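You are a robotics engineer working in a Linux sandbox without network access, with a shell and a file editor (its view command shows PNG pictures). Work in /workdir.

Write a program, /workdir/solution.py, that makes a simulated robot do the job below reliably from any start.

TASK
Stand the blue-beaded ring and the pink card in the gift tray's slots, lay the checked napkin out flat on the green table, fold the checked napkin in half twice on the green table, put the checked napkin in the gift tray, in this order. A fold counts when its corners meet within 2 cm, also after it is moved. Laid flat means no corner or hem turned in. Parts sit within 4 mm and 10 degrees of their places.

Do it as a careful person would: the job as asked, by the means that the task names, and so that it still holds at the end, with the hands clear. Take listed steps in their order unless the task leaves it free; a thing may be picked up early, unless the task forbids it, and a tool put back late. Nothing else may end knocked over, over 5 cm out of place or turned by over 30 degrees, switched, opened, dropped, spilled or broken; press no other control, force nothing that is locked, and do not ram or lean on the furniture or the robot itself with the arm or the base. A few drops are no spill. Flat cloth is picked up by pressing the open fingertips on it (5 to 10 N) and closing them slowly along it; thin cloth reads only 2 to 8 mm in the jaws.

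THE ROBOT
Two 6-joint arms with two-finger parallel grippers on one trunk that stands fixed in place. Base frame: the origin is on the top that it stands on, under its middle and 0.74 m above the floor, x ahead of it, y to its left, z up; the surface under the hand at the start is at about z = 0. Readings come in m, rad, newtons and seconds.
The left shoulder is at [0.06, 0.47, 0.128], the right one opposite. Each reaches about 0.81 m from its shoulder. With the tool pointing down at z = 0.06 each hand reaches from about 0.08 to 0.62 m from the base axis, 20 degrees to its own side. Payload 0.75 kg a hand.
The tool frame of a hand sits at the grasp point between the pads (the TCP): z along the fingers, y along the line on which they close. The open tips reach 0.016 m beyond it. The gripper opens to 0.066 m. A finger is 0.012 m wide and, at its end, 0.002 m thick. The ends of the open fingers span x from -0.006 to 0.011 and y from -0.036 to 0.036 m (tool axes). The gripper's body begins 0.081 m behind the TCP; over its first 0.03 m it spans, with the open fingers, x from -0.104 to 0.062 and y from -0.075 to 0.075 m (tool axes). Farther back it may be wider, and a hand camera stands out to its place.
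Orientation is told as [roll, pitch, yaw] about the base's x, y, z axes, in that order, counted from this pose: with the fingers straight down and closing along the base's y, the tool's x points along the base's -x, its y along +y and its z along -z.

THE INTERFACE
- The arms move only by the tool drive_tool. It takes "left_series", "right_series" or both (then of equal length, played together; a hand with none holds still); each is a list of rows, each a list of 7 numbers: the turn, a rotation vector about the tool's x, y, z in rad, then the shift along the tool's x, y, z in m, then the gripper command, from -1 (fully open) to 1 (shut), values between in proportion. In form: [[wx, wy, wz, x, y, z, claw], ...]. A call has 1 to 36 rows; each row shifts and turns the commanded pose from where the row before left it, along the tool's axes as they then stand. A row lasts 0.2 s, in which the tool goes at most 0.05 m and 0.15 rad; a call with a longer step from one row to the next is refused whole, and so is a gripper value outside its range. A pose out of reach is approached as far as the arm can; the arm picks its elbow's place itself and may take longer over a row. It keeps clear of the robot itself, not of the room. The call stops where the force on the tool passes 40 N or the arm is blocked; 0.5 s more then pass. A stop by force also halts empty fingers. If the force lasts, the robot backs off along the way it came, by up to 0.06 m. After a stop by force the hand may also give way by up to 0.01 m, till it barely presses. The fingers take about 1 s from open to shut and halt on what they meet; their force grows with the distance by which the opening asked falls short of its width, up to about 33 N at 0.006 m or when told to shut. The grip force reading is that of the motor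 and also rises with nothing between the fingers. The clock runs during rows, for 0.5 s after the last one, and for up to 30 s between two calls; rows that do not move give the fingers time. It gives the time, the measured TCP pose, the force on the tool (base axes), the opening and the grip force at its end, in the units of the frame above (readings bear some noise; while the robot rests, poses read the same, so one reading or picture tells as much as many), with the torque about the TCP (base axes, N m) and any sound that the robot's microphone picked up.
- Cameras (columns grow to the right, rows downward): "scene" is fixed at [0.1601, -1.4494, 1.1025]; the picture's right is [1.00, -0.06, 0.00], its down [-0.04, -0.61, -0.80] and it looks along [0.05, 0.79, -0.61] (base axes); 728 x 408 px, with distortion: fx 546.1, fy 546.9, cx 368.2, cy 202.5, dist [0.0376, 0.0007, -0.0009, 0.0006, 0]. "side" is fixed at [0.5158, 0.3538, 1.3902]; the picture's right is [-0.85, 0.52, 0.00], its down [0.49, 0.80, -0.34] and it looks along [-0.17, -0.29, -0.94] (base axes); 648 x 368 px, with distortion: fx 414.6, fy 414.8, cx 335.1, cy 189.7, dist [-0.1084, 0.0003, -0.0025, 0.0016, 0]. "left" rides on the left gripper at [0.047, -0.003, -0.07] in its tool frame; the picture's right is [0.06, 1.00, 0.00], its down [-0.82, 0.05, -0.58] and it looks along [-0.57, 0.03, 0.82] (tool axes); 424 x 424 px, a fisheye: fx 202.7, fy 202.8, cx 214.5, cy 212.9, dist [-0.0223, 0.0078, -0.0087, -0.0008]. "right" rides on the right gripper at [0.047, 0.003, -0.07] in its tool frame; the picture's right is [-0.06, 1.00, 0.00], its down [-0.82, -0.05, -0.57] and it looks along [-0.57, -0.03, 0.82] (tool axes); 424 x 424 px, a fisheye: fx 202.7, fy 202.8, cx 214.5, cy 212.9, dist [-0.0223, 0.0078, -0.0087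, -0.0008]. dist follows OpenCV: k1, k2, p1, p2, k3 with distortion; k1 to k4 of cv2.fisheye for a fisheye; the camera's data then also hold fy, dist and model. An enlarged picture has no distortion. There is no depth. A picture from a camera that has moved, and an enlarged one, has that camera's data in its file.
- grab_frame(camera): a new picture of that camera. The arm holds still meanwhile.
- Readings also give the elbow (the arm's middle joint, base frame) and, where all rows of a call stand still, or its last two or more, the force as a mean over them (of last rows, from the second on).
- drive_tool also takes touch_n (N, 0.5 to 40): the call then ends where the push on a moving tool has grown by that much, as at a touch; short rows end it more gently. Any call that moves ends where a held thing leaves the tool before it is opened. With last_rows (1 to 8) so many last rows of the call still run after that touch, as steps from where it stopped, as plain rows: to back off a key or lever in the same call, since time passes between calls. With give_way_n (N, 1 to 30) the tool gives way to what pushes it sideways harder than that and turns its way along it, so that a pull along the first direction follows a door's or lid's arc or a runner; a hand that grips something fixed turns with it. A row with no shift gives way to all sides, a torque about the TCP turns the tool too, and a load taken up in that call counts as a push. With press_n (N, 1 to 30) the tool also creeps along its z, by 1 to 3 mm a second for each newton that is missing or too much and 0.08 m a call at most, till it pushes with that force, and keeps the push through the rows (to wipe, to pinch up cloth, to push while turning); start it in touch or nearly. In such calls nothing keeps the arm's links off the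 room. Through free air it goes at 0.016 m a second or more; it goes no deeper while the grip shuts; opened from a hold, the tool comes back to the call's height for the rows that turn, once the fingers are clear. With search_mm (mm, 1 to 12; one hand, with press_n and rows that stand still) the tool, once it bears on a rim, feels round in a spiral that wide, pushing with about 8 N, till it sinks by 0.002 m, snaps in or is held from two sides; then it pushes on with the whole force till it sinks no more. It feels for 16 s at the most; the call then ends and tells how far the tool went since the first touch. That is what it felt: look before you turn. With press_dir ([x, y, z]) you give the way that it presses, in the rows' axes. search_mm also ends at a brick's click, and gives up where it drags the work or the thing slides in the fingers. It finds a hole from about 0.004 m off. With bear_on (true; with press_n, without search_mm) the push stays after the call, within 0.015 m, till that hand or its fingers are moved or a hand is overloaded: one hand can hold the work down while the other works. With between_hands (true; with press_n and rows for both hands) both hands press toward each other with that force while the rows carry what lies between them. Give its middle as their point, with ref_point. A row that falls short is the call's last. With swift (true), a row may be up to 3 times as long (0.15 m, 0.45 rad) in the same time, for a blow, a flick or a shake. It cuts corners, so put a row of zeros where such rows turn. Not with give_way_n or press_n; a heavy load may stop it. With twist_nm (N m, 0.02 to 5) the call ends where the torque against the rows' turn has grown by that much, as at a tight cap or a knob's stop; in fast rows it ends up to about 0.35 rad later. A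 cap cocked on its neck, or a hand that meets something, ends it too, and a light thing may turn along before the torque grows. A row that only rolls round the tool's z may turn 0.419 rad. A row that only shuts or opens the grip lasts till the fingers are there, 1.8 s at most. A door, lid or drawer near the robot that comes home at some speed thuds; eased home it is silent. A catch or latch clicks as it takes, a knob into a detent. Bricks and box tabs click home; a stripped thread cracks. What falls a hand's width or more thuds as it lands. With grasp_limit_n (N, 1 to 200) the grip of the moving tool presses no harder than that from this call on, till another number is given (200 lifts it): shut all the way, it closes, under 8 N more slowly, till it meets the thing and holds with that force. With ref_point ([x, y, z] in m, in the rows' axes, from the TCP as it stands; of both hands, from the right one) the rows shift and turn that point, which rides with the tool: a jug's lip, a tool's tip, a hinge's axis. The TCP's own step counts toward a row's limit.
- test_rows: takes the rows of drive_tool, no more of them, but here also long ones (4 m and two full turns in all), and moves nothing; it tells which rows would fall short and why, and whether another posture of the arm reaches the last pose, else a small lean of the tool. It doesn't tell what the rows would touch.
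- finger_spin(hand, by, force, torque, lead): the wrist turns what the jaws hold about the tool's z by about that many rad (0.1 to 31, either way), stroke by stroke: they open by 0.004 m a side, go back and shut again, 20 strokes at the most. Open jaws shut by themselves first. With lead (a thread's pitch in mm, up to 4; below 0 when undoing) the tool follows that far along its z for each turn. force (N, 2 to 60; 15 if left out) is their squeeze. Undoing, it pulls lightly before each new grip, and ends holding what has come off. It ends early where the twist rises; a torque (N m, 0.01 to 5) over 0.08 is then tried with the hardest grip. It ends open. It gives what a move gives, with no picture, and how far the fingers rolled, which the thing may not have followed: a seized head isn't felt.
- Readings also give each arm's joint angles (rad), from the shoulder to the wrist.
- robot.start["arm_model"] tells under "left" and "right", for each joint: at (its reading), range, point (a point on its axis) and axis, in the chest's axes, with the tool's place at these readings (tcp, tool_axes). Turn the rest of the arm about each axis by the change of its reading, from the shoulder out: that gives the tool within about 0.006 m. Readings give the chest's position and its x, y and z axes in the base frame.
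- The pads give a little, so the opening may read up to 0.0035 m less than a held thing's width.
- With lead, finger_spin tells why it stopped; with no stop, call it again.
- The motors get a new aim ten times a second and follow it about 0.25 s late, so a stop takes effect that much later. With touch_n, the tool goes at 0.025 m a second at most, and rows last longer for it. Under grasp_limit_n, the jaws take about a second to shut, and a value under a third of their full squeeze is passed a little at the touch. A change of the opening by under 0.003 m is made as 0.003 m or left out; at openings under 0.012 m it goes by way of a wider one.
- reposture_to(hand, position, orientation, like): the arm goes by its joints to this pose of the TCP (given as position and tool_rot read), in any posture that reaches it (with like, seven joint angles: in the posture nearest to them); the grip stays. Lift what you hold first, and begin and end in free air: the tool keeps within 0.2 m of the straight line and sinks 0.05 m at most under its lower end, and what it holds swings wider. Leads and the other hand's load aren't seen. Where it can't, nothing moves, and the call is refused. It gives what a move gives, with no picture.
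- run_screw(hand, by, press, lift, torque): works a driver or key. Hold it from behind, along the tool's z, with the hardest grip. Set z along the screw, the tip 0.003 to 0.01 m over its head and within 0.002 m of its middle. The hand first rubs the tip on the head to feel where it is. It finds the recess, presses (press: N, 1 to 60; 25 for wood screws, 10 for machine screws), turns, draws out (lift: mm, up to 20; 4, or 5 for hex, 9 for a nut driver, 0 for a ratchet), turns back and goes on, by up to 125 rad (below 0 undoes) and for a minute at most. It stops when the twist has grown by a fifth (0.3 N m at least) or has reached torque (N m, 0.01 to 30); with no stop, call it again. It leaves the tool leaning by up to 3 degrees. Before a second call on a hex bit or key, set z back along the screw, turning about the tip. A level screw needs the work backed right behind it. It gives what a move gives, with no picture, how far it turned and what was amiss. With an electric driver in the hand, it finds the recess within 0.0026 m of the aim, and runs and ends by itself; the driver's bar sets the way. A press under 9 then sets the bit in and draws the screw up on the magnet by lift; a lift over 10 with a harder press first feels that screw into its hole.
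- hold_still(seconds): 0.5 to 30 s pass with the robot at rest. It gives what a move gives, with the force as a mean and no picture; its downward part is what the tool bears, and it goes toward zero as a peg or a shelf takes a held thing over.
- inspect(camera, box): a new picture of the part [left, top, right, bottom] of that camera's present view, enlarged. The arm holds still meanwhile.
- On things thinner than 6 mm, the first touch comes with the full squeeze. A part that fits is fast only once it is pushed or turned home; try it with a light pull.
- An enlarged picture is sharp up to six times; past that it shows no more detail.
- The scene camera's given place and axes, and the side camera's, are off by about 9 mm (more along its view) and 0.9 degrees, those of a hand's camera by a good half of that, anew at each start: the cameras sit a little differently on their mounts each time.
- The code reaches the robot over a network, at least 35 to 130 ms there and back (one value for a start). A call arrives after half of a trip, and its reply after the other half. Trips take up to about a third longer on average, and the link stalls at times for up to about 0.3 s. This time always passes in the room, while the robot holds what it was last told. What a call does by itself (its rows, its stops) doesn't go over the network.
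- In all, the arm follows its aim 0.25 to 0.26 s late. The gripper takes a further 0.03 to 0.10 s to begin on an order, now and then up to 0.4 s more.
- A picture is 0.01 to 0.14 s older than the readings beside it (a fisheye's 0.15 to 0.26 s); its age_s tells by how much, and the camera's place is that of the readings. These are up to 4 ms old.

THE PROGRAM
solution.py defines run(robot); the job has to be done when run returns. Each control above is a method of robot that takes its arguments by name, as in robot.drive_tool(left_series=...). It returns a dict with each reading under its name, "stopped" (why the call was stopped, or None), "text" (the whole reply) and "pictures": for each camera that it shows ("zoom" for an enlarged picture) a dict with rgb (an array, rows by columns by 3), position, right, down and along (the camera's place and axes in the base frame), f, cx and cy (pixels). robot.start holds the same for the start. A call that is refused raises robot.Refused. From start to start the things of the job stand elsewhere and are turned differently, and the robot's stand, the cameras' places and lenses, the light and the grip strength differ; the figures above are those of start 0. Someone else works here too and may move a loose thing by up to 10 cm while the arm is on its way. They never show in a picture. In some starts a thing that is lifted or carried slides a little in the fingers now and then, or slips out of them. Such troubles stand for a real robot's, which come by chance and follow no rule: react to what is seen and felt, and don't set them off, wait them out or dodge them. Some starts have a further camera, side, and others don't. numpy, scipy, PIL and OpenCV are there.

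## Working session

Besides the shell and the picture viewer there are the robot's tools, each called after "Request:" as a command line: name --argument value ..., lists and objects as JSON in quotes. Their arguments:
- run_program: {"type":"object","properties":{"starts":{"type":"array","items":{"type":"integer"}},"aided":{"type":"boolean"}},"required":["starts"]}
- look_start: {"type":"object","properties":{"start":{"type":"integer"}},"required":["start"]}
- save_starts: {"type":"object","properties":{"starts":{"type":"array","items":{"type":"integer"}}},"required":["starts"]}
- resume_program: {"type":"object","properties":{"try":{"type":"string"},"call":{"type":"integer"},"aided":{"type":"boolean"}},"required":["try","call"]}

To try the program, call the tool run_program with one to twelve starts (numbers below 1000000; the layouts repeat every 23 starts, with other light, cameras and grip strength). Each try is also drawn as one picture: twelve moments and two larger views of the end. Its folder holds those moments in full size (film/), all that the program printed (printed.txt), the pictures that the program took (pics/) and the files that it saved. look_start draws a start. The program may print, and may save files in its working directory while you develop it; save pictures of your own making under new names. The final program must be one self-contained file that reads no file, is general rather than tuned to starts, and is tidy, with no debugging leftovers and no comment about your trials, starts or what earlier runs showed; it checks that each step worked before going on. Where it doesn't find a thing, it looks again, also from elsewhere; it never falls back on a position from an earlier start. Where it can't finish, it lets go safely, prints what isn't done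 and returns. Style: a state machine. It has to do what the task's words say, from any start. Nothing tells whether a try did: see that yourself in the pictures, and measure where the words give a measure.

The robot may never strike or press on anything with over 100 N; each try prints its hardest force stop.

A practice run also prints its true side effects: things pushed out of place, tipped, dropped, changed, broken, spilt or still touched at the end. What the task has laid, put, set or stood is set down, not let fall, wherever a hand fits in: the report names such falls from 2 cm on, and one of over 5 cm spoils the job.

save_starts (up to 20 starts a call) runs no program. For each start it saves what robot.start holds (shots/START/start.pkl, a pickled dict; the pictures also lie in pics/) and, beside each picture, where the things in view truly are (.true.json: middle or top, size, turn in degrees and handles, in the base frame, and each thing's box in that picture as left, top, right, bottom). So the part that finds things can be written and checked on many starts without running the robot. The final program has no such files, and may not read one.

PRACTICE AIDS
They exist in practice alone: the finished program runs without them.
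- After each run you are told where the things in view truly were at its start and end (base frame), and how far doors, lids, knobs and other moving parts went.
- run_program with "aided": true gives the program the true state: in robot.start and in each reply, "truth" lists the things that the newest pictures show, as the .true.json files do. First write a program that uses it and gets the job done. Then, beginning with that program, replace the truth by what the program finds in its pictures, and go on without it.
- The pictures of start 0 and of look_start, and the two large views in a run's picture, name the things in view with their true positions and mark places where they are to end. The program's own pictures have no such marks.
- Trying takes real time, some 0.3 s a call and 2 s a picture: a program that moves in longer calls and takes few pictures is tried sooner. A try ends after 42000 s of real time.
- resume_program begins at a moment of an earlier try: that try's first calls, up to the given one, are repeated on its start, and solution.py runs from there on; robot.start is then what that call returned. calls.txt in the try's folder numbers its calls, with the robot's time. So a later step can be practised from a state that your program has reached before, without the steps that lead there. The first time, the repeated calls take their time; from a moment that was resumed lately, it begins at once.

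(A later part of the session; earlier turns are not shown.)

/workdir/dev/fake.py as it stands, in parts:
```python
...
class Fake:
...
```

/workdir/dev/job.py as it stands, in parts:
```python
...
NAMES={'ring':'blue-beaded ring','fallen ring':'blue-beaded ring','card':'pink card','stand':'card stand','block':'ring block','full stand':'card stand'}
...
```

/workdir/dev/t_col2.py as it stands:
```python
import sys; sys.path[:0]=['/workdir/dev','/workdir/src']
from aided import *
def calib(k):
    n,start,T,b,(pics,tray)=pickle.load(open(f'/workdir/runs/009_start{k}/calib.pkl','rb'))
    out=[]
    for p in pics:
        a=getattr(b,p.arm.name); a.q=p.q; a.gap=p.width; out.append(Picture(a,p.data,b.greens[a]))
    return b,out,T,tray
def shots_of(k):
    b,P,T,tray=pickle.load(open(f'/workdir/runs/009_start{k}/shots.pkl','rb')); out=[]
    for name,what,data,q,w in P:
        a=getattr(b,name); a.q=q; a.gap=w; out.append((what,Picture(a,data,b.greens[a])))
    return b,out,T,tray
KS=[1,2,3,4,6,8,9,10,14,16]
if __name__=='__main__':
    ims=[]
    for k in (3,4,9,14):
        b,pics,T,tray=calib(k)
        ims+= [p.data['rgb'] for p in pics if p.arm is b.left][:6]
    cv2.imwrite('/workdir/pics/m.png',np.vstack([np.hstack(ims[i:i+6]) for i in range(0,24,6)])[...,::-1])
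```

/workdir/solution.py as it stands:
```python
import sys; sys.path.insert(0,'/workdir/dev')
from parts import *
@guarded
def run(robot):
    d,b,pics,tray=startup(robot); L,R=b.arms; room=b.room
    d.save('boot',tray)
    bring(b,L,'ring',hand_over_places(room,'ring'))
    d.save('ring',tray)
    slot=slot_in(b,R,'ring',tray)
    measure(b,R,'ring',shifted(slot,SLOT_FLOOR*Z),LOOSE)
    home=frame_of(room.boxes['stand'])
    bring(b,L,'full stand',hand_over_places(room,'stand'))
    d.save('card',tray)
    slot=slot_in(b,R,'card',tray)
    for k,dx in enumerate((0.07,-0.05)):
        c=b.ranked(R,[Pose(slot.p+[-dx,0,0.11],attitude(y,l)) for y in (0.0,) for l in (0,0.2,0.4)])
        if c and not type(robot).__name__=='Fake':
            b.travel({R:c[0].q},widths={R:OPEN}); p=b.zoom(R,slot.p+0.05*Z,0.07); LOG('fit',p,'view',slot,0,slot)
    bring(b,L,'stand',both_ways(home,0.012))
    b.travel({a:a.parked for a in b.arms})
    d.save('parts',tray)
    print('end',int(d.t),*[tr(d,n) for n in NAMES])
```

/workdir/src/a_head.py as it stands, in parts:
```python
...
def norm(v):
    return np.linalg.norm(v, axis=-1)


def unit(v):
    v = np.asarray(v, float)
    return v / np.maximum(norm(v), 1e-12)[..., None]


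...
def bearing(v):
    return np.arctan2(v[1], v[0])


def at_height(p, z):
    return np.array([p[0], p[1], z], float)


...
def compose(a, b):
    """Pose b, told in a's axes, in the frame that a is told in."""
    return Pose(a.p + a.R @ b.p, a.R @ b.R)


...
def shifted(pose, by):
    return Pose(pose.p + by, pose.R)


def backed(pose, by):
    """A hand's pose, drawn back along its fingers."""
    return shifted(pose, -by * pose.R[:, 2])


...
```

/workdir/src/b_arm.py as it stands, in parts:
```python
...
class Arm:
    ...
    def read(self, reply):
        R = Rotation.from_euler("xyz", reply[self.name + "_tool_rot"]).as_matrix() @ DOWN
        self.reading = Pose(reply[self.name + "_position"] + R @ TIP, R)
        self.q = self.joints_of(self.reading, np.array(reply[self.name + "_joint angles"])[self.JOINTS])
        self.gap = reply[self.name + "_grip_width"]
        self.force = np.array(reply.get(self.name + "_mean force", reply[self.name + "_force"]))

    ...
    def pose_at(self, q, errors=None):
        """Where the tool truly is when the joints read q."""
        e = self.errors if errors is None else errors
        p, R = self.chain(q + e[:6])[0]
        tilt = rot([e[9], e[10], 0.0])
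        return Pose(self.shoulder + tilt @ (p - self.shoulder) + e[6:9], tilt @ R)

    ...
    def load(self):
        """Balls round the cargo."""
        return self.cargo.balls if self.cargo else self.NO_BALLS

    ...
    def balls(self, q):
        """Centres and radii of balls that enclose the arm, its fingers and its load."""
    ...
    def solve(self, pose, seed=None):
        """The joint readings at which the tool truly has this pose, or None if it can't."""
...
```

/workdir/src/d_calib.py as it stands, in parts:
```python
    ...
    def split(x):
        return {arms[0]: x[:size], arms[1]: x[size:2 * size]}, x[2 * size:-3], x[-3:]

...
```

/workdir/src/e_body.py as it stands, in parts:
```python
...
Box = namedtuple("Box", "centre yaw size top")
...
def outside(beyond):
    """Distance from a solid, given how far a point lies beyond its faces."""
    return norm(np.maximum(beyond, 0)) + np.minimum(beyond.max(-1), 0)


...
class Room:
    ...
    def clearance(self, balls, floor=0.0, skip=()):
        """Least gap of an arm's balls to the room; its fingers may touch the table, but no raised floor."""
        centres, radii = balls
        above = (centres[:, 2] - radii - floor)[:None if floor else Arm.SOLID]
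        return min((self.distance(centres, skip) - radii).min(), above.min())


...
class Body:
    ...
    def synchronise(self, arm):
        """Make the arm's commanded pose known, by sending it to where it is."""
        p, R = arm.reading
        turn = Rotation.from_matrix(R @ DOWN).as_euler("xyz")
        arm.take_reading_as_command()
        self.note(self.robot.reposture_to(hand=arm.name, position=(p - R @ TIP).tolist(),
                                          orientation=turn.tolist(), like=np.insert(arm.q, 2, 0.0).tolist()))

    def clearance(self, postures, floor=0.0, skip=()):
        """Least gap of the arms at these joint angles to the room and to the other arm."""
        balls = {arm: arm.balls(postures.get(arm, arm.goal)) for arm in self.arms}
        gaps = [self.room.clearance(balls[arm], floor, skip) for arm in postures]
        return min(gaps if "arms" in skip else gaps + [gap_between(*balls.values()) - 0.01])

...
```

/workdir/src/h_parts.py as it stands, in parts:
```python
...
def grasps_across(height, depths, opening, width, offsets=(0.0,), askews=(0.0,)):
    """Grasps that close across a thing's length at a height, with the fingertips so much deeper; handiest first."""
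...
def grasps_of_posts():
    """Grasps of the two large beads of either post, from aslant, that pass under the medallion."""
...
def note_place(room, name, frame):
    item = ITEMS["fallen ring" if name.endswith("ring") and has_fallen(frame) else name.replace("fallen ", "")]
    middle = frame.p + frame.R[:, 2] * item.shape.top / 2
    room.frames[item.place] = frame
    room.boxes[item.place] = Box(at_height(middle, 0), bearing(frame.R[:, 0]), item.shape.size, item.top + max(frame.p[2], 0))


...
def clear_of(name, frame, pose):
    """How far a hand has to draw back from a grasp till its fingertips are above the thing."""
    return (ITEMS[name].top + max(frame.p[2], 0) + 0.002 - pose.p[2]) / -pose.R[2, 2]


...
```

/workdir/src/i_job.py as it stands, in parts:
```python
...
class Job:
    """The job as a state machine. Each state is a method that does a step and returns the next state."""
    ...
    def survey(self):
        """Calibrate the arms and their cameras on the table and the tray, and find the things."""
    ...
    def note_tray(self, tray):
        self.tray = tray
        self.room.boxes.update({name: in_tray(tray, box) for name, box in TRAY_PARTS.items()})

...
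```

```bash
cd /workdir && cat > dev/build.py <<'EOF'
"""concatenate src into a single file"""
import re,sys
order='a_head b_arm c_picture d_calib e_body f_things f_map g_cloth h_parts i_job'.split()
out=[]
for name in order:
    lines=open(f'/workdir/src/{name}.py').read().split('\n'); skip=None; kept=[]
    for l in lines:
        ind=len(l)-len(l.lstrip())
        if skip is not None:
            if l.strip()=='' or ind>skip: continue
            skip=None
        if re.match(r'from [a-z]_\w+ import \*',l) or l.strip().startswith('LOG('): continue
        if l.rstrip().endswith('# dev'):
            if l.strip().startswith('def '): skip=ind
            continue
        kept.append(l.rstrip())
    out.append('\n'.join(kept).strip('\n'))
text='\n\n\n'.join(out)+'\n'
text=re.sub(r'\n{4,}','\n\n\n',text)
assert 'LOG' not in text and '# dev' not in text
compile(text,'solution.py','exec')
open(sys.argv[1] if len(sys.argv)>1 else '/workdir/solution.py','w').write(text)
print(len(text.split('\n')),'lines')
EOF
python dev/build.py /tmp/built.py && python -m pyflakes /tmp/built.py 2>&1 | head; cat > /tmp/t16.py <<'EOF'
import sys,os; sys.path[:0]=['/workdir','/workdir/dev','/workdir/src']
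from fake import *
from job import *
def setup(k):
    robot=Fake(k); d=Dev(robot); job=Job(d); b=robot.body=job.body; room=b.room
    for a in b.arms: b.synchronise(a)
    survey(b,0)
    T=d.truth; t=T['green table_top']['top']; room.table=np.array([0,0.745,t[1]+0.62,0.08,0.62-t[1]]); job.note_tray(np.r_[T['gift tray']['centre'][:2],0])
    for n in('ring','full stand','block'):
        t=T[NAMES[n]]; note_place(room,n,Pose(at_height(t['centre'],0),rot(np.radians(t['yaw'])*Z)))
    c=np.array(T['checked napkin']['corners']); (x,y),size,ang=cv2.minAreaRect(c[:,:2].astype(np.float32)); room.boxes['napkin']=Box(np.array([x,y,0]),np.radians(ang),size,0.08)
    sys.stdout=sys.__stdout__
    return job,b,room
if __name__=='__main__':
  for k,name in((16,'card'),(18,'ring')):
    job,b,room=setup(k); L=b.left
    for n in('ring','stand','block','napkin'): print(n,room.boxes[n].centre.round(3),np.degrees(room.boxes[n].yaw).round(),np.round(room.boxes[n].size,3),norm((room.boxes[n].centre-L.shoulder)[:2]).round(3))
    if k==16: room.boxes.pop('ring')
    item=ITEMS[name]; frame=room.frames[item.place]; skip=[item.place,'napkin','bed']
    for label,grasps in (('own',item.grasps),('posts',grasps_of_posts() if k==18 else []),('wide',grasps_across(0.05,[0.018,0.012,0.006],0.02,0.001,offsets=(0.0,0.025,-0.025,0.033,-0.033)) if k==16 else grasps_across(0.0625,[0.026,0.012,0.004],OPEN,0.058,askews=(0,.25,-.25,.45,-.45,.6,-.6)))):
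        res=[]
        for g in grasps:
            pose=compose(frame,g.pose); L.width=g.opening; r=[]
            for by in(0,clear_of(name,frame,pose)+0.025):
                q=L.solve(backed(pose,by)); r.append(-1 if q is None else room.clearance(L.balls(q),skip=skip))
            res.append((min(r),r,g,pose))
        res.sort(key=lambda x:-x[0])
        for m,r,g,pose in res[:4]: print(k,label,np.round(r,4),round(g.awkward,2),g.pose.p.round(3),'lean',np.degrees(np.arccos(-pose.R[2,2])).round())
        res.sort(key=lambda x:-x[1][0])
        for m,r,g,pose in res[:2]: print(k,label,' best at grasp',np.round(r,4),round(g.awkward,2),g.pose.p.round(3),'lean',np.degrees(np.arccos(-pose.R[2,2])).round())
EOF
cd dev && python /tmp/t16.py 2>&1 | grep -v CHECK
```

```text
2362 lines
python3.13: No module named pyflakes
ring [0.129 0.232 0.   ] -4.0 [0.088 0.058] 0.248
stand [0.181 0.416 0.   ] -123.0 [0.099 0.031] 0.132
block [0.21  0.275 0.   ] -90.0 [0.099 0.037] 0.246
napkin [0.41  0.366 0.   ] 33.0 [0.2   0.125] 0.365
16 own [-0.0072 -0.0039] 3.44 [-0.021 -0.     0.045] lean 39.0
16 own [-0.0083  0.0101] 3.1 [-0.022 -0.     0.045] lean 34.0
16 own [-0.0093  0.0208] 2.8 [-0.022 -0.     0.045] lean 30.0
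16 own [-0.0097  0.0009] 4.12 [-0.021  0.     0.045] lean 39.0
16 own  best at grasp [-0.0046 -0.0431] 4.75 [-0.02  -0.     0.046] lean 52.0
16 own  best at grasp [-0.0054 -0.0304] 4.27 [-0.021 -0.     0.046] lean 47.0
16 wide [-0.0039  0.0034] 3.42 [-0.03  -0.     0.045] lean 34.0
16 wide [-0.005   0.0178] 3.12 [-0.03  -0.     0.045] lean 30.0
16 wide [-0.0058  0.0034] 2.94 [-0.026 -0.     0.04 ] lean 34.0
16 wide [-0.0054 -0.0059] 4.44 [-0.029  0.     0.045] lean 39.0
16 wide  best at grasp [-0.0008 -0.0371] 4.59 [-0.029 -0.     0.046] lean 47.0
16 wide  best at grasp [-0.0018 -0.0241] 4.16 [-0.029 -0.     0.046] lean 43.0
ring [0.115 0.335 0.   ] -174.0 [0.088 0.058] 0.146
stand [0.236 0.384 0.   ] -79.0 [0.099 0.031] 0.196
block [0.21  0.225 0.   ] -90.0 [0.099 0.037] 0.287
napkin [0.383 0.211 0.   ] 16.0 [0.222 0.176] 0.414
18 own [-0.0074  0.0376] 5.71 [ 0.008 -0.004  0.055] lean 52.0
18 own [-0.0075  0.0371] 5.23 [ 0.008 -0.004  0.054] lean 47.0
18 own [-0.0076  0.035 ] 4.8 [ 0.007 -0.004  0.054] lean 43.0
18 own [-0.0077  0.0332] 4.4 [ 0.007 -0.003  0.053] lean 39.0
18 own  best at grasp [-0.0074  0.0376] 5.71 [ 0.008 -0.004  0.055] lean 52.0
18 own  best at grasp [-0.0075  0.0371] 5.23 [ 0.008 -0.004  0.054] lean 47.0
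18 posts [0.0046 0.0618] 0.61 [ 0.033 -0.003  0.038] lean 46.0
18 posts [0.0045 0.0545] 0.6 [ 0.032 -0.003  0.038] lean 56.0
18 posts [0.0042 0.0512] 0.91 [ 0.032 -0.003  0.038] lean 56.0
18 posts [0.0035 0.0609] 0.3 [ 0.033 -0.003  0.038] lean 46.0
18 posts  best at grasp [0.0046 0.0618] 0.61 [ 0.033 -0.003  0.038] lean 46.0
18 posts  best at grasp [0.0045 0.0545] 0.6 [ 0.032 -0.003  0.038] lean 56.0
18 wide [0.0034 0.038 ] 6.95 [ 0.003 -0.002  0.06 ] lean 52.0
18 wide [0.003  0.0436] 6.47 [ 0.002 -0.002  0.06 ] lean 47.0
18 wide [0.0025 0.0415] 6.04 [ 0.002 -0.002  0.06 ] lean 43.0
18 wide [0.0023 0.0435] 7.85 [ 0.003 -0.002  0.06 ] lean 52.0
18 wide  best at grasp [0.0034 0.038 ] 6.95 [ 0.003 -0.002  0.06 ] lean 52.0
18 wide  best at grasp [0.003  0.0436] 6.47 [ 0.002 -0.002  0.06 ] lean 47.0
```

```bash
cd /workdir && ls runs | sed 's/_start.*//' | sort | uniq -c | tr '\n' ' '; ls -d runs/*start16 runs/*start18; grep -l "test_rows" runs/*/calls.txt | head; cat dev/t_near.py | head -40; cat dev/fake.py
```

```text
      1 003       4 004       2 005       2 006      12 007      10 008      12 009       1 010       1 011       1 012       1 013       1 014       1 015       1 016       1 017       1 018       1 019       1 020       1 021       1 022       4 023       8 024       3 025      12 026       1 027       1 028       1 029 runs/007_start16
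runs/007_start18
runs/009_start16
runs/026_start18
runs/029_start8/calls.txt
from t_col2 import *
b,pics,T,tray=calib(6); L=b.left; L.errors[:]=0
print(L.limits, L.shoulder)
for z in (0.012,0.055,0.09,0.125,0.2):
  row=[]
  for r in (0.11,0.13,0.15,0.17,0.19,0.22,0.25,0.3):
    p=at_height(L.shoulder+r*heading(-1.1),z); ok=[];ok2=[]
    for lean in np.arange(-1.0,0.8,0.05):
        q=L.solve(Pose(p,attitude(-1.1,lean)))
        if q is not None:
            ok.append(lean)
    row.append('r%.2f %s'%(r,(int(np.degrees(min(ok))),int(np.degrees(max(ok)))) if ok else None))
  print(z,*row)
for k in (1,2,6):
    b,pics,T,tray=calib(k); L=b.left; t=T['blue-beaded ring']; p=at_height(t['centre'],0.125)
    for h in (0,np.pi,np.pi/2,-np.pi/2):
        P=L.upright(p,np.radians(t['yaw'])+h); q=L.solve(P)
        print(k,np.degrees(np.arccos(-P.R[2,2])).round(),q, None if q is None else b.room.clearance(L.balls(q)))
"""a kinematic stand-in for the robot: checks that plans run"""
import sys,pickle,json,glob
sys.path[:0]=['/workdir/src','/workdir/dev']
from e_body import *
class Fake:
    class Refused(Exception): pass
    def __init__(s,k):
        s.start=pickle.load(open(f'/workdir/shots/{k}/start.pkl','rb')); s.t=0
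        T={}
        for f in glob.glob(f'/workdir/shots/{k}/**/*.true.json',recursive=True):
            j=json.load(open(f)); j=j if isinstance(j,list) else j.get('things',j)
            for t in j: T[t['name']+('_top' if 'top' in t else '')]=t
        s.start['truth']=list(T.values())
        s.arms={n:Arm(s.start,n) for n in('left','right')}; s.q={n:a.q for n,a in s.arms.items()}; s.cmd={n:a.reading for n,a in s.arms.items()}; s.w={n:OPEN for n in s.arms}
        s.body=None
    def reply(s,**k):
        r=dict(stopped=None,text='',t=s.t,pictures={},**k)
        for n,a in s.arms.items():
            q=s.q[n]
            if s.body: q=getattr(s.body,n).goal
            p,R=a.chain(q)[0]
            r[n+'_position']=list(p-R@TIP); r[n+'_tool_rot']=list(Rotation.from_matrix(R@DOWN).as_euler('xyz')); r[n+'_joint angles']=list(np.insert(q,2,0)); r[n+'_grip_width']=max(s.w[n],0.003); r[n+'_force']=[0,0,0]
        return r
    def drive_tool(s,**k):
        for n,a in s.arms.items():
            for r in k.get(n+'_series',[]):
                r=np.array(r); assert norm(r[:3])<=0.15 and norm(r[3:6])<=0.05 and abs(r[6])<=1,r
                s.w[n]=(1-r[6])/2*OPEN
        s.t+=0.6+0.2*max(len(v) for n,v in k.items() if n.endswith('series'))
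        return s.reply()
    def reposture_to(s,**k): return s.reply()
    def hold_still(s,seconds): s.t+=seconds; return s.reply()
    def grab_frame(s,camera):
        r=s.reply(); r['pictures'][camera]=s.start['pictures'][camera]; return r
    def inspect(s,camera,box):
        r=s.reply(); r['pictures']['zoom']=s.start['pictures'][camera]; return r
```

```bash
cd /workdir && cut -c1-250 runs/026_start18/out.txt | tail -12; echo; cut -c1-300 runs/029_start8/out.txt | head -60; grep -n "test_rows" runs/029_start8/calls.txt | head -3 | cut -c1-300
```

```text
[-0.014   0.749   0.5857  0.0802  0.6707] [ 0.3314 -0.3817 -0.0111] 0.22604277541542256
 found [124. 338.   0.] [ 0.  0. 10.] ring [115 335  38] y-174 t0
 found [250. 384.   0.] [  0.   0. 100.] full stand [236 384  13] y-79 t0
 found [218. 228.   0.] [ 0.  0. 90.] block [210 225  15] y-90 t0
CHECKPOINT boot call 28 t 45.9 real 164
 30 fit l ring [ 1.  -0.1  3.3] [-0.   0.  -4.9] q0.85 m0.11 | ring [115 335  38] y-174 t0
 32 fit l ring [ 0.5 -0.7  0.8] [-0.  0. -0.] q0.80 m0.13 | ring [115 335  38] y-174 t0
   !! 33 ["left hand out of reach, approached as far as the arm can: row 2 (row 2: the arm would meet the robot's body; short by 0.004 m and 0.0 rad)"]
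FAIL Stopped('a row fell short') play:109<run:128<follow:132<move:135<take:123<bring:213<run:7

{'name': 'blue-beaded ring', 'centre': [0.168, 0.207, 0.024], 'size': [0.088, 0.058, 0.076], 'yaw': -104.0, 'tilt': 78, 'foot_top_z': [-0.025, 0.073]}
53:53 73.6 s test_rows
54:54 73.6 s test_rows
55:55 73.7 s test_rows
```

```bash
cd /workdir && ls runs/029_start8 runs/028_*; grep -c test_rows runs/029_start8/calls.txt; ls -lt /tmp/*.py | head -20; python - <<'EOF'
import pickle,glob
for f in glob.glob('/workdir/runs/029_start8/*.pkl'): print(f)
EOF
```

```text
runs/028_start8:
calls.txt
film
film.png
out.txt
pics
printed.txt
solution.py

runs/029_start8:
calls.txt
film
film.png
lying.pkl
out.txt
pics
printed.txt
reach.pkl
solution.py
v
260
-rw-r--r-- 1 agent agent   2227 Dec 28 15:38 /tmp/t16.py
-rw-r--r-- 1 agent agent 116807 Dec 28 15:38 /tmp/built.py
-rw-r--r-- 1 agent agent   1492 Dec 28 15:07 /tmp/t.py
/workdir/runs/029_start8/reach.pkl
/workdir/runs/029_start8/lying.pkl
```

```bash
cd /workdir && cat runs/029_start8/solution.py; python - <<'EOF'
import sys; sys.path[:0]=['/workdir','/workdir/dev','/workdir/src']
from job import *
r=pickle.load(open('/workdir/runs/029_start8/reach.pkl','rb'))
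print(type(r),len(r)); 
for x in (r if isinstance(r,list) else r[-1])[:6]: print(x)
EOF
```

```text
import sys; sys.path.insert(0,'/workdir/dev')
from parts import *
@guarded
def run(robot):
    s=startno()
    d,b,tray=resume(robot,f'/workdir/runs/026_start{s}/'+('ring' if s==0 else 'boot')+'.pkl'); L,R=b.arms; room=b.room
    b.note(robot.start)
    for a in b.arms: a.width=a.gap; b.synchronise(a)
    arm=R if s==0 else L
    if s==0:
        d.inspect(camera='scene',box=[300,100,500,300]); print(tr(d,'ring'))
        q=grasp_choices(b,R,'ring',frame_of(room.boxes['ring']),both_ways(slot_frame(tray,'ring'),0.013))[0].q
        b.travel({L:L.parked}); d.inspect(camera='scene',box=[300,100,500,300]); print('left away',tr(d,'ring'))
        rows=b.swing([{R:R.goal},{R:q}])
        for k in range(0,len(rows),5):
            b.run({R:[r[R] for r in rows[k:k+5]]}); d.inspect(camera='scene',box=[300,100,500,300]); print(R.pose.p,tr(d,'ring'))
    else:
        b.move({L:shifted(L.aim,0.06*Z)},skip=['ring'])
    room.boxes.pop('ring'); d.grab_frame(camera='scene'); c=np.array(d.truth[NAMES['ring']]['centre']); out=[]
    for t in (0,1.5,3,4.5):
        for p in look_at(b,arm,c,t):
            z=b.zoom(arm,c,0.075); keep(d,'z',z); out+=[(arm.name,x.data,x.q,x.width) for x in (p,z)]
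    print(d.truth[NAMES['ring']])
    b.robot=None; pickle.dump((b,out,d.truth),open('lying.pkl','wb')); b.robot=d
    if s==0: return
    rng=np.random.default_rng(0); res=[]
    b.travel({L:L.solve(Pose(np.array([0.28,0.3,0.14]),attitude(-0.6))),R:R.parked})
    while len(res)<260:
        r,be,z,yaw,lean=rng.uniform([0.11,-2.0,0.005,-2.6,-0.5],[0.22,0.2,0.06,2.6,0.5])
        P=Pose(at_height(L.shoulder,z)+r*heading(be),attitude(be+yaw,lean)); V=Pose(at_height(L.shoulder,z+0.03)+0.3*heading(be),P.R)
        q=L.solve(P)
        if q is None or L.solve(V) is None: continue
        P,V=(L.chain(L.solve(x))[0] for x in (P,V)); w=float(rng.choice([-1,0.3])); M=blend(L.command,V,0.5)
        try: t=robot.test_rows(left_series=[drive_row(L.command,M,w),drive_row(M,V,w),drive_row(V,P,w)])['text']
        except robot.Refused as e: t='refused '+str(e)
        res.append((q,w,t))
    pickle.dump(res,open('reach.pkl','wb'))
<class 'list'> 260
(array([ 1.2531, -0.068 ,  2.4813,  0.1651,  1.0248, -2.7363]), 0.3, 'left hand would fall short: row 2, 3 (row 2: joint 6 at its end (1 is at the shoulder); short by 0.047 m and 0.559 rad; another posture of the arm reaches the last pose)')
(array([ 0.6311, -0.1941,  2.487 , -0.2113,  1.1218,  2.6582]), 0.3, 'every row is in reach')
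(array([-0.3193, -0.3444,  2.7674,  0.2726,  0.9812,  0.6155]), -1.0, "left hand would fall short: row 3 (row 3: the arm would meet the robot's body; short by 0.056 m and 0.0 rad; no clear posture reaches the last pose from here)")
(array([ 1.7947, -0.5517,  2.8232, -0.5035,  0.7864, -1.6107]), 0.3, 'left hand would fall short: row 2, 3 (row 2: joint 6 at its end (1 is at the shoulder); short by 0.059 m and 0.785 rad; no clear posture reaches the last pose from here; it does with the tool turned by [0.244, 0.052, 0.07] rad about the base axes)')
(array([ 0.0999, -0.5929,  2.8302,  0.6562,  0.7754, -1.4971]), 0.3, "left hand would fall short: row 3 (row 3: the arm would meet the robot's body; short by 0.006 m and 0.0 rad; no clear posture reaches the last pose from here; it does with the tool turned by [-0.087, 0.209, -0.122] rad about the base axes)")
(array([ 0.7522, -0.0927,  2.3694, -0.1494,  1.2178, -0.2765]), 0.3, 'every row is in reach')
```

```bash
cd /workdir/dev && cat > /tmp/t_reach2.py <<'EOF'
import sys; sys.path[:0]=['/workdir','/workdir/dev','/workdir/src','/tmp']
from t16 import *
import re
res=pickle.load(open('/workdir/runs/029_start8/reach.pkl','rb'))
job,b,room=setup(8); L=b.left
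rows=[]
for q,w,t in res:
    ok='every row' in t; m=re.match(r"left hand would fall short: row 3 \(row 3: the arm would meet the robot's body; short by ([\d.]+)",t)
    if not(ok or m): continue
    L.width=(1-w)/2*OPEN; c,r=L.balls(q)
    cl=(outside(np.stack([norm((c-L.shoulder)[:,:2]),c[:,2]],-1)-ARM_BASE)-r)[4:].min()
    P=L.pose_at(q); out=unit(at_height(P.p-L.shoulder,0))
    rows.append((cl,0 if ok else float(m.group(1)),w,norm((P.p-L.shoulder)[:2]),P.p[2],np.degrees(bearing(out)),np.degrees(np.arcsin(P.R[:,2]@out)),abs(P.R[:,1]@out),P.R[:,0]@out))
rows.sort()
for r in rows:
    if -0.02<r[0]<0.012: print('cl %.4f short %.3f w %.1f r %.3f z %.3f be %.0f leanout %.0f radial %.2f xout %.2f'%r)
print(len(rows))
EOF
python /tmp/t_reach2.py | grep -v CHECK
```

```text
cl -0.0195 short 0.011 w 0.3 r 0.151 z 0.015 be -61 leanout 6 radial 0.58 xout 0.81
cl -0.0183 short 0.015 w -1.0 r 0.149 z 0.053 be -45 leanout -1 radial 1.00 xout -0.04
cl -0.0183 short 0.025 w -1.0 r 0.149 z 0.042 be -1 leanout 10 radial 0.90 xout -0.41
cl -0.0180 short 0.010 w -1.0 r 0.166 z 0.011 be -13 leanout -2 radial 0.84 xout 0.54
cl -0.0179 short 0.035 w 0.3 r 0.142 z 0.031 be -19 leanout 3 radial 0.89 xout 0.46
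cl -0.0175 short 0.017 w 0.3 r 0.122 z 0.041 be -41 leanout 9 radial 0.25 xout -0.96
cl -0.0175 short 0.011 w 0.3 r 0.115 z 0.029 be -94 leanout -21 radial 0.57 xout -0.74
cl -0.0171 short 0.022 w -1.0 r 0.151 z 0.046 be -2 leanout 7 radial 0.94 xout 0.31
cl -0.0164 short 0.025 w -1.0 r 0.154 z 0.015 be -82 leanout 15 radial 0.35 xout -0.90
cl -0.0163 short 0.000 w -1.0 r 0.179 z 0.004 be -112 leanout 1 radial 0.99 xout 0.16
cl -0.0162 short 0.012 w 0.3 r 0.137 z 0.014 be -99 leanout 2 radial 0.47 xout -0.88
cl -0.0149 short 0.019 w 0.3 r 0.120 z 0.039 be -33 leanout -14 radial 0.57 xout -0.79
cl -0.0137 short 0.006 w -1.0 r 0.156 z 0.031 be 6 leanout -5 radial 0.93 xout -0.36
cl -0.0134 short 0.013 w 0.3 r 0.145 z 0.020 be -56 leanout -5 radial 0.97 xout -0.23
cl -0.0128 short 0.006 w 0.3 r 0.186 z 0.033 be -34 leanout 23 radial 0.52 xout -0.75
cl -0.0122 short 0.030 w 0.3 r 0.135 z 0.054 be -110 leanout 1 radial 0.99 xout 0.11
cl -0.0117 short 0.022 w 0.3 r 0.127 z 0.025 be -104 leanout -16 radial 0.82 xout -0.51
cl -0.0110 short 0.014 w -1.0 r 0.176 z 0.007 be -28 leanout 7 radial 0.79 xout -0.60
cl -0.0110 short 0.023 w 0.3 r 0.130 z 0.047 be -11 leanout -6 radial 0.68 xout 0.72
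cl -0.0109 short 0.011 w -1.0 r 0.153 z 0.026 be -6 leanout -9 radial 0.80 xout 0.57
cl -0.0108 short 0.021 w -1.0 r 0.150 z 0.050 be -113 leanout 11 radial 0.78 xout -0.59
cl -0.0106 short 0.006 w -1.0 r 0.162 z 0.043 be -51 leanout -3 radial 0.88 xout 0.47
cl -0.0103 short 0.019 w 0.3 r 0.128 z 0.050 be -64 leanout -14 radial 0.73 xout 0.64
cl -0.0101 short 0.014 w 0.3 r 0.161 z 0.016 be -64 leanout 1 radial 0.97 xout -0.22
cl -0.0100 short 0.006 w 0.3 r 0.121 z 0.009 be -67 leanout -23 radial 0.55 xout -0.74
cl -0.0093 short 0.024 w 0.3 r 0.156 z 0.048 be -94 leanout 11 radial 0.87 xout 0.45
cl -0.0092 short 0.006 w -1.0 r 0.133 z 0.043 be -36 leanout -15 radial 0.58 xout -0.77
cl -0.0089 short 0.015 w 0.3 r 0.146 z 0.046 be -81 leanout -1 radial 0.90 xout 0.44
cl -0.0083 short 0.007 w -1.0 r 0.155 z 0.052 be -78 leanout 16 radial 0.71 xout -0.64
cl -0.0083 short 0.026 w 0.3 r 0.174 z 0.003 be -92 leanout 11 radial 0.81 xout 0.56
cl -0.0081 short 0.000 w -1.0 r 0.180 z 0.020 be -81 leanout -2 radial 1.00 xout 0.08
cl -0.0079 short 0.007 w 0.3 r 0.164 z 0.018 be -73 leanout -0 radial 0.99 xout 0.16
cl -0.0075 short 0.007 w -1.0 r 0.141 z 0.030 be -109 leanout 8 radial 0.35 xout -0.93
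cl -0.0073 short 0.024 w 0.3 r 0.153 z 0.037 be -20 leanout 8 radial 0.85 xout -0.50
cl -0.0066 short 0.011 w 0.3 r 0.135 z 0.043 be -43 leanout -10 radial 0.73 xout -0.66
cl -0.0065 short 0.016 w 0.3 r 0.158 z 0.000 be -11 leanout -3 radial 0.93 xout -0.36
cl -0.0061 short 0.000 w -1.0 r 0.164 z 0.051 be -25 leanout -7 radial 0.96 xout 0.26
cl -0.0051 short 0.000 w -1.0 r 0.182 z 0.028 be -70 leanout 2 radial 0.98 xout -0.19
cl -0.0051 short 0.009 w 0.3 r 0.146 z -0.000 be -8 leanout -9 radial 0.68 xout -0.71
cl -0.0049 short 0.006 w 0.3 r 0.154 z 0.025 be -8 leanout -7 radial 0.95 xout 0.28
cl -0.0046 short 0.008 w 0.3 r 0.141 z 0.029 be -27 leanout 8 radial 0.25 xout -0.96
cl -0.0044 short 0.004 w 0.3 r 0.166 z 0.020 be -4 leanout -0 radial 0.96 xout 0.27
cl -0.0043 short 0.000 w -1.0 r 0.192 z 0.007 be -8 leanout 8 radial 0.90 xout -0.42
cl -0.0039 short 0.000 w 0.3 r 0.156 z 0.028 be -67 leanout -4 radial 0.97 xout -0.22
cl -0.0037 short 0.011 w 0.3 r 0.149 z 0.029 be -77 leanout 5 radial 0.59 xout -0.80
cl -0.0034 short 0.000 w 0.3 r 0.201 z 0.015 be -45 leanout 16 radial 0.39 xout -0.88
cl -0.0032 short 0.004 w 0.3 r 0.166 z 0.013 be -56 leanout -3 radial 0.99 xout 0.16
cl -0.0031 short 0.000 w 0.3 r 0.141 z 0.000 be -105 leanout -17 radial 0.43 xout -0.85
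cl -0.0031 short 0.010 w 0.3 r 0.169 z 0.015 be -57 leanout 2 radial 0.98 xout -0.21
cl -0.0018 short 0.004 w 0.3 r 0.144 z 0.030 be -61 leanout -2 radial 0.65 xout -0.76
cl -0.0017 short 0.000 w -1.0 r 0.164 z 0.042 be -42 leanout -2 radial 0.71 xout 0.70
cl -0.0010 short 0.000 w -1.0 r 0.154 z 0.022 be -100 leanout -6 radial 0.63 xout -0.77
cl -0.0004 short 0.000 w -1.0 r 0.132 z 0.039 be -84 leanout -3 radial 0.18 xout -0.98
cl -0.0003 short 0.000 w -1.0 r 0.176 z 0.054 be -66 leanout 11 radial 0.78 xout 0.60
cl -0.0001 short 0.010 w 0.3 r 0.154 z 0.029 be -101 leanout 4 radial 0.60 xout -0.80
cl 0.0002 short 0.011 w 0.3 r 0.176 z 0.024 be -32 leanout 5 radial 0.92 xout 0.39
cl 0.0012 short 0.008 w 0.3 r 0.158 z 0.042 be -92 leanout 1 radial 0.91 xout -0.41
cl 0.0013 short 0.011 w 0.3 r 0.182 z 0.015 be -16 leanout 10 radial 0.78 xout 0.61
cl 0.0014 short 0.000 w -1.0 r 0.176 z 0.037 be -48 leanout -5 radial 0.99 xout -0.14
cl 0.0018 short 0.000 w 0.3 r 0.132 z 0.018 be 0 leanout -20 radial 0.48 xout -0.80
cl 0.0021 short 0.000 w 0.3 r 0.206 z 0.044 be -56 leanout 25 radial 0.17 xout -0.89
cl 0.0022 short 0.000 w -1.0 r 0.154 z 0.037 be -39 leanout -16 radial 0.78 xout -0.57
cl 0.0028 short 0.000 w 0.3 r 0.152 z 0.044 be -53 leanout -7 radial 0.93 xout -0.36
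cl 0.0033 short 0.000 w -1.0 r 0.154 z 0.026 be -61 leanout -13 radial 0.58 xout 0.78
cl 0.0044 short 0.000 w 0.3 r 0.153 z 0.053 be -45 leanout 18 radial 0.31 xout -0.90
cl 0.0047 short 0.000 w 0.3 r 0.175 z 0.013 be -61 leanout -2 radial 0.99 xout 0.16
cl 0.0049 short 0.000 w -1.0 r 0.205 z 0.021 be -62 leanout 6 radial 0.96 xout 0.26
cl 0.0050 short 0.000 w 0.3 r 0.213 z 0.041 be -63 leanout 20 radial 0.49 xout 0.80
cl 0.0052 short 0.000 w -1.0 r 0.174 z 0.052 be -40 leanout -0 radial 0.83 xout 0.56
cl 0.0057 short 0.000 w 0.3 r 0.203 z 0.023 be -52 leanout 17 radial 0.54 xout -0.79
cl 0.0059 short 0.000 w 0.3 r 0.152 z 0.008 be -41 leanout -11 radial 0.49 xout 0.85
cl 0.0060 short 0.000 w -1.0 r 0.200 z 0.003 be -80 leanout 9 radial 0.84 xout -0.52
cl 0.0061 short 0.000 w -1.0 r 0.208 z 0.026 be -45 leanout 11 radial 0.85 xout 0.49
cl 0.0061 short 0.000 w 0.3 r 0.157 z 0.027 be 4 leanout 6 radial 0.32 xout -0.94
cl 0.0063 short 0.000 w 0.3 r 0.167 z 0.036 be -94 leanout 6 radial 0.79 xout -0.61
cl 0.0063 short 0.000 w -1.0 r 0.129 z 0.023 be -90 leanout -18 radial 0.10 xout -0.94
cl 0.0065 short 0.000 w -1.0 r 0.192 z 0.053 be -45 leanout 25 radial 0.36 xout -0.83
cl 0.0068 short 0.000 w 0.3 r 0.148 z 0.036 be -92 leanout -8 radial 0.62 xout -0.77
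cl 0.0080 short 0.000 w -1.0 r 0.195 z 0.017 be -6 leanout 5 radial 0.10 xout -0.99
cl 0.0080 short 0.000 w 0.3 r 0.150 z 0.044 be -85 leanout -2 radial 0.47 xout -0.88
cl 0.0084 short 0.000 w -1.0 r 0.153 z 0.013 be -4 leanout -19 radial 0.65 xout -0.69
cl 0.0085 short 0.000 w 0.3 r 0.181 z 0.004 be -24 leanout 0 radial 0.65 xout -0.76
cl 0.0088 short 0.000 w -1.0 r 0.189 z 0.037 be -26 leanout -1 radial 0.96 xout 0.26
cl 0.0088 short 0.000 w 0.3 r 0.167 z 0.044 be -84 leanout 18 radial 0.30 xout -0.90
cl 0.0095 short 0.000 w 0.3 r 0.151 z 0.017 be -44 leanout -9 radial 0.52 xout -0.84
cl 0.0097 short 0.000 w -1.0 r 0.189 z 0.052 be -1 leanout 0 radial 1.00 xout 0.06
cl 0.0098 short 0.000 w 0.3 r 0.167 z 0.050 be -90 leanout -1 radial 1.00 xout -0.05
cl 0.0100 short 0.000 w 0.3 r 0.174 z 0.033 be -50 leanout -1 radial 0.90 xout 0.43
cl 0.0108 short 0.000 w -1.0 r 0.177 z 0.039 be -98 leanout -8 radial 0.90 xout -0.42
cl 0.0110 short 0.000 w -1.0 r 0.157 z 0.048 be 9 leanout -14 radial 0.64 xout -0.73
cl 0.0115 short 0.000 w -1.0 r 0.190 z 0.044 be -44 leanout 17 radial 0.22 xout -0.93
247
```

```bash
cd /workdir/dev && cat > /tmp/t_reach3.py <<'EOF'
import sys; sys.path[:0]=['/workdir','/workdir/dev','/workdir/src','/tmp']
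from t16 import *
import re
res=pickle.load(open('/workdir/runs/029_start8/reach.pkl','rb'))
job,b,room=setup(8); L=b.left; L.errors[:]=0
B=[];F=[]
for q,w,t in res:
    ok='every row' in t; m=re.match(r"left hand would fall short: row 3 \(row 3: the arm would meet the robot's body; short by ([\d.]+)",t)
    if not(ok or m): continue
    P=L.pose_at(q); P=Pose(P.p-at_height(L.shoulder,0),P.R)
    if ok: F.append(P)
    else:
        V=unit(at_height(P.p,0))*0.3+(P.p[2]+0.03)*Z; B.append(shifted(P,float(m.group(1))*unit(V-P.p)))
def pack(L): return np.array([P.p for P in L]),np.array([P.R for P in L])
B,F=pack(B),pack(F); print(len(B[0]),len(F[0]))
def cl(x,D,kind):
    balls=x[3:].reshape(-1,4); balls=np.r_[balls,balls*[1,-1,1,1]]
    c=D[0][:,None]+np.einsum('nij,kj->nki',D[1],balls[:,:3]); rr=norm(c[...,:2])
    if kind=='cyl': d=outside(np.stack([rr-x[0],c[...,2]-x[1]],-1))
    else: d=np.hypot(rr,c[...,2]-np.clip(c[...,2],x[2],x[1]))-x[0]
    return (d-balls[:,3]).min(1)
rng=np.random.default_rng(0)
for kind in('cyl','cap'):
  for n in(1,2,3):
    best=None
    for k in range(12):
        x0=np.r_[0.11,0.08,0.0,np.array([[0,0.02,-0.03,0.02],[-0.06,0.02,-0.11,0.03],[0.03,0.02,-0.1,0.03]][:n]).ravel()]; x0+=rng.normal(0,0.012,len(x0))
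        r=least_squares(lambda x:np.r_[cl(x,B,kind)-0.002,np.minimum(cl(x,F,kind),0),0.01*(x-x0)],x0,loss='soft_l1',f_scale=0.002)
        if best is None or r.cost<best.cost: best=r
    e=cl(best.x,B,kind); print(kind,n,'rms %.4f'%e.std(),'min/max %.4f %.4f'%(e.min(),e.max()),'free min %.4f'%cl(best.x,F,kind).min(),best.x.round(3))
EOF
python /tmp/t_reach3.py | grep -v CHECK
```

```text
112 135
cyl 1 rms 0.0070 min/max -0.0172 0.0380 free min -0.0073 [ 0.075  0.073 -0.014 -0.007  0.024 -0.078  0.081]
cyl 2 rms 0.0047 min/max -0.0105 0.0149 free min -0.0085 [ 0.115  0.082 -0.003 -0.005  0.035 -0.051  0.024 -0.006  0.02  -0.149  0.083]
cyl 3 rms 0.0043 min/max -0.0082 0.0139 free min -0.0086 [ 0.117  0.083  0.001 -0.006  0.034 -0.054  0.023 -0.067  0.028 -0.117  0.022  0.029  0.038 -0.102  0.024]
cap 1 rms 0.0071 min/max -0.0163 0.0377 free min -0.0065 [ 0.132  0.042  0.017 -0.007  0.025 -0.079  0.029]
cap 2 rms 0.0052 min/max -0.0164 0.0151 free min -0.0088 [ 0.132  0.04  -0.015 -0.005  0.032 -0.056  0.016 -0.005  0.025 -0.165  0.062]
cap 3 rms 0.0051 min/max -0.0108 0.0230 free min -0.0079 [ 0.112  0.037  0.007 -0.006 -0.03  -0.049  0.035 -0.092  0.106 -0.212  0.031 -0.004  0.034 -0.099  0.05 ]
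```

```bash
cd /workdir/dev && cat >> /tmp/t_reach3.py <<'EOF'
print('---')
def cl2(x,D,kind):
    balls=x[6:].reshape(-1,4); balls=np.r_[balls,balls*[1,-1,1,1]]
    c=D[0][:,None]+np.einsum('nij,kj->nki',D[1],balls[:,:3])
    if kind=='box': d=outside(np.abs(c-[x[3],x[4],0])-x[[0,2,1]])-x[5]
    elif kind=='ell': d=outside(np.stack([norm((c[...,:2]-x[3:5]))-x[0],c[...,2]-x[1]],-1))-x[5]
    return (d-balls[:,3]).min(1)
for kind in('box','ell'):
  for n in(1,2,3):
    best=None
    for k in range(16):
        x0=np.r_[0.08,0.06,0.08,0,0,0.02,np.array([[0,0.03,-0.04,0.02],[-0.06,0.02,-0.11,0.03],[0.03,0.02,-0.1,0.03]][:n]).ravel()]; x0+=rng.normal(0,0.012,len(x0))
        r=least_squares(lambda x:np.r_[cl2(x,B,kind)-0.002,np.minimum(cl2(x,F,kind),0),0.01*(x-x0)],x0,loss='soft_l1',f_scale=0.002)
        if best is None or r.cost<best.cost: best=r
    e=cl2(best.x,B,kind); print(kind,n,'rms %.4f'%e.std(),'min/max %.4f %.4f'%(e.min(),e.max()),'free min %.4f'%cl2(best.x,F,kind).min(),best.x.round(3))
EOF
python /tmp/t_reach3.py | sed -n '/---/,$p'
```

```text
---
box 1 rms 0.0071 min/max -0.0158 0.0384 free min -0.0082 [ 0.011  0.051  0.041 -0.     0.033  0.063 -0.006  0.024 -0.08   0.085]
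box 2 rms 0.0046 min/max -0.0080 0.0144 free min -0.0054 [ 0.019  0.049  0.051 -0.002  0.039  0.089 -0.003  0.034 -0.06   0.038 -0.015  0.    -0.171  0.097]
box 3 rms 0.0046 min/max -0.0091 0.0184 free min -0.0043 [ 0.023  0.048  0.019 -0.003  0.005  0.047 -0.004  0.033 -0.052  0.076 -0.108  0.105 -0.12   0.004 -0.001  0.034 -0.109  0.095]
ell 1 rms 0.0069 min/max -0.0172 0.0354 free min -0.0057 [ 0.071  0.074  0.085  0.002  0.001  0.037 -0.007  0.023 -0.08   0.048]
ell 2 rms 0.0046 min/max -0.0102 0.0134 free min -0.0091 [ 0.103  0.076  0.079 -0.002  0.004  0.046 -0.005  0.034 -0.055 -0.005 -0.002  0.024 -0.183  0.074]
ell 3 rms 0.0042 min/max -0.0075 0.0141 free min -0.0088 [ 0.116  0.082  0.082 -0.002  0.003 -0.001 -0.005  0.034 -0.055  0.029 -0.067  0.033 -0.114  0.023  0.031  0.038 -0.106  0.03 ]
```

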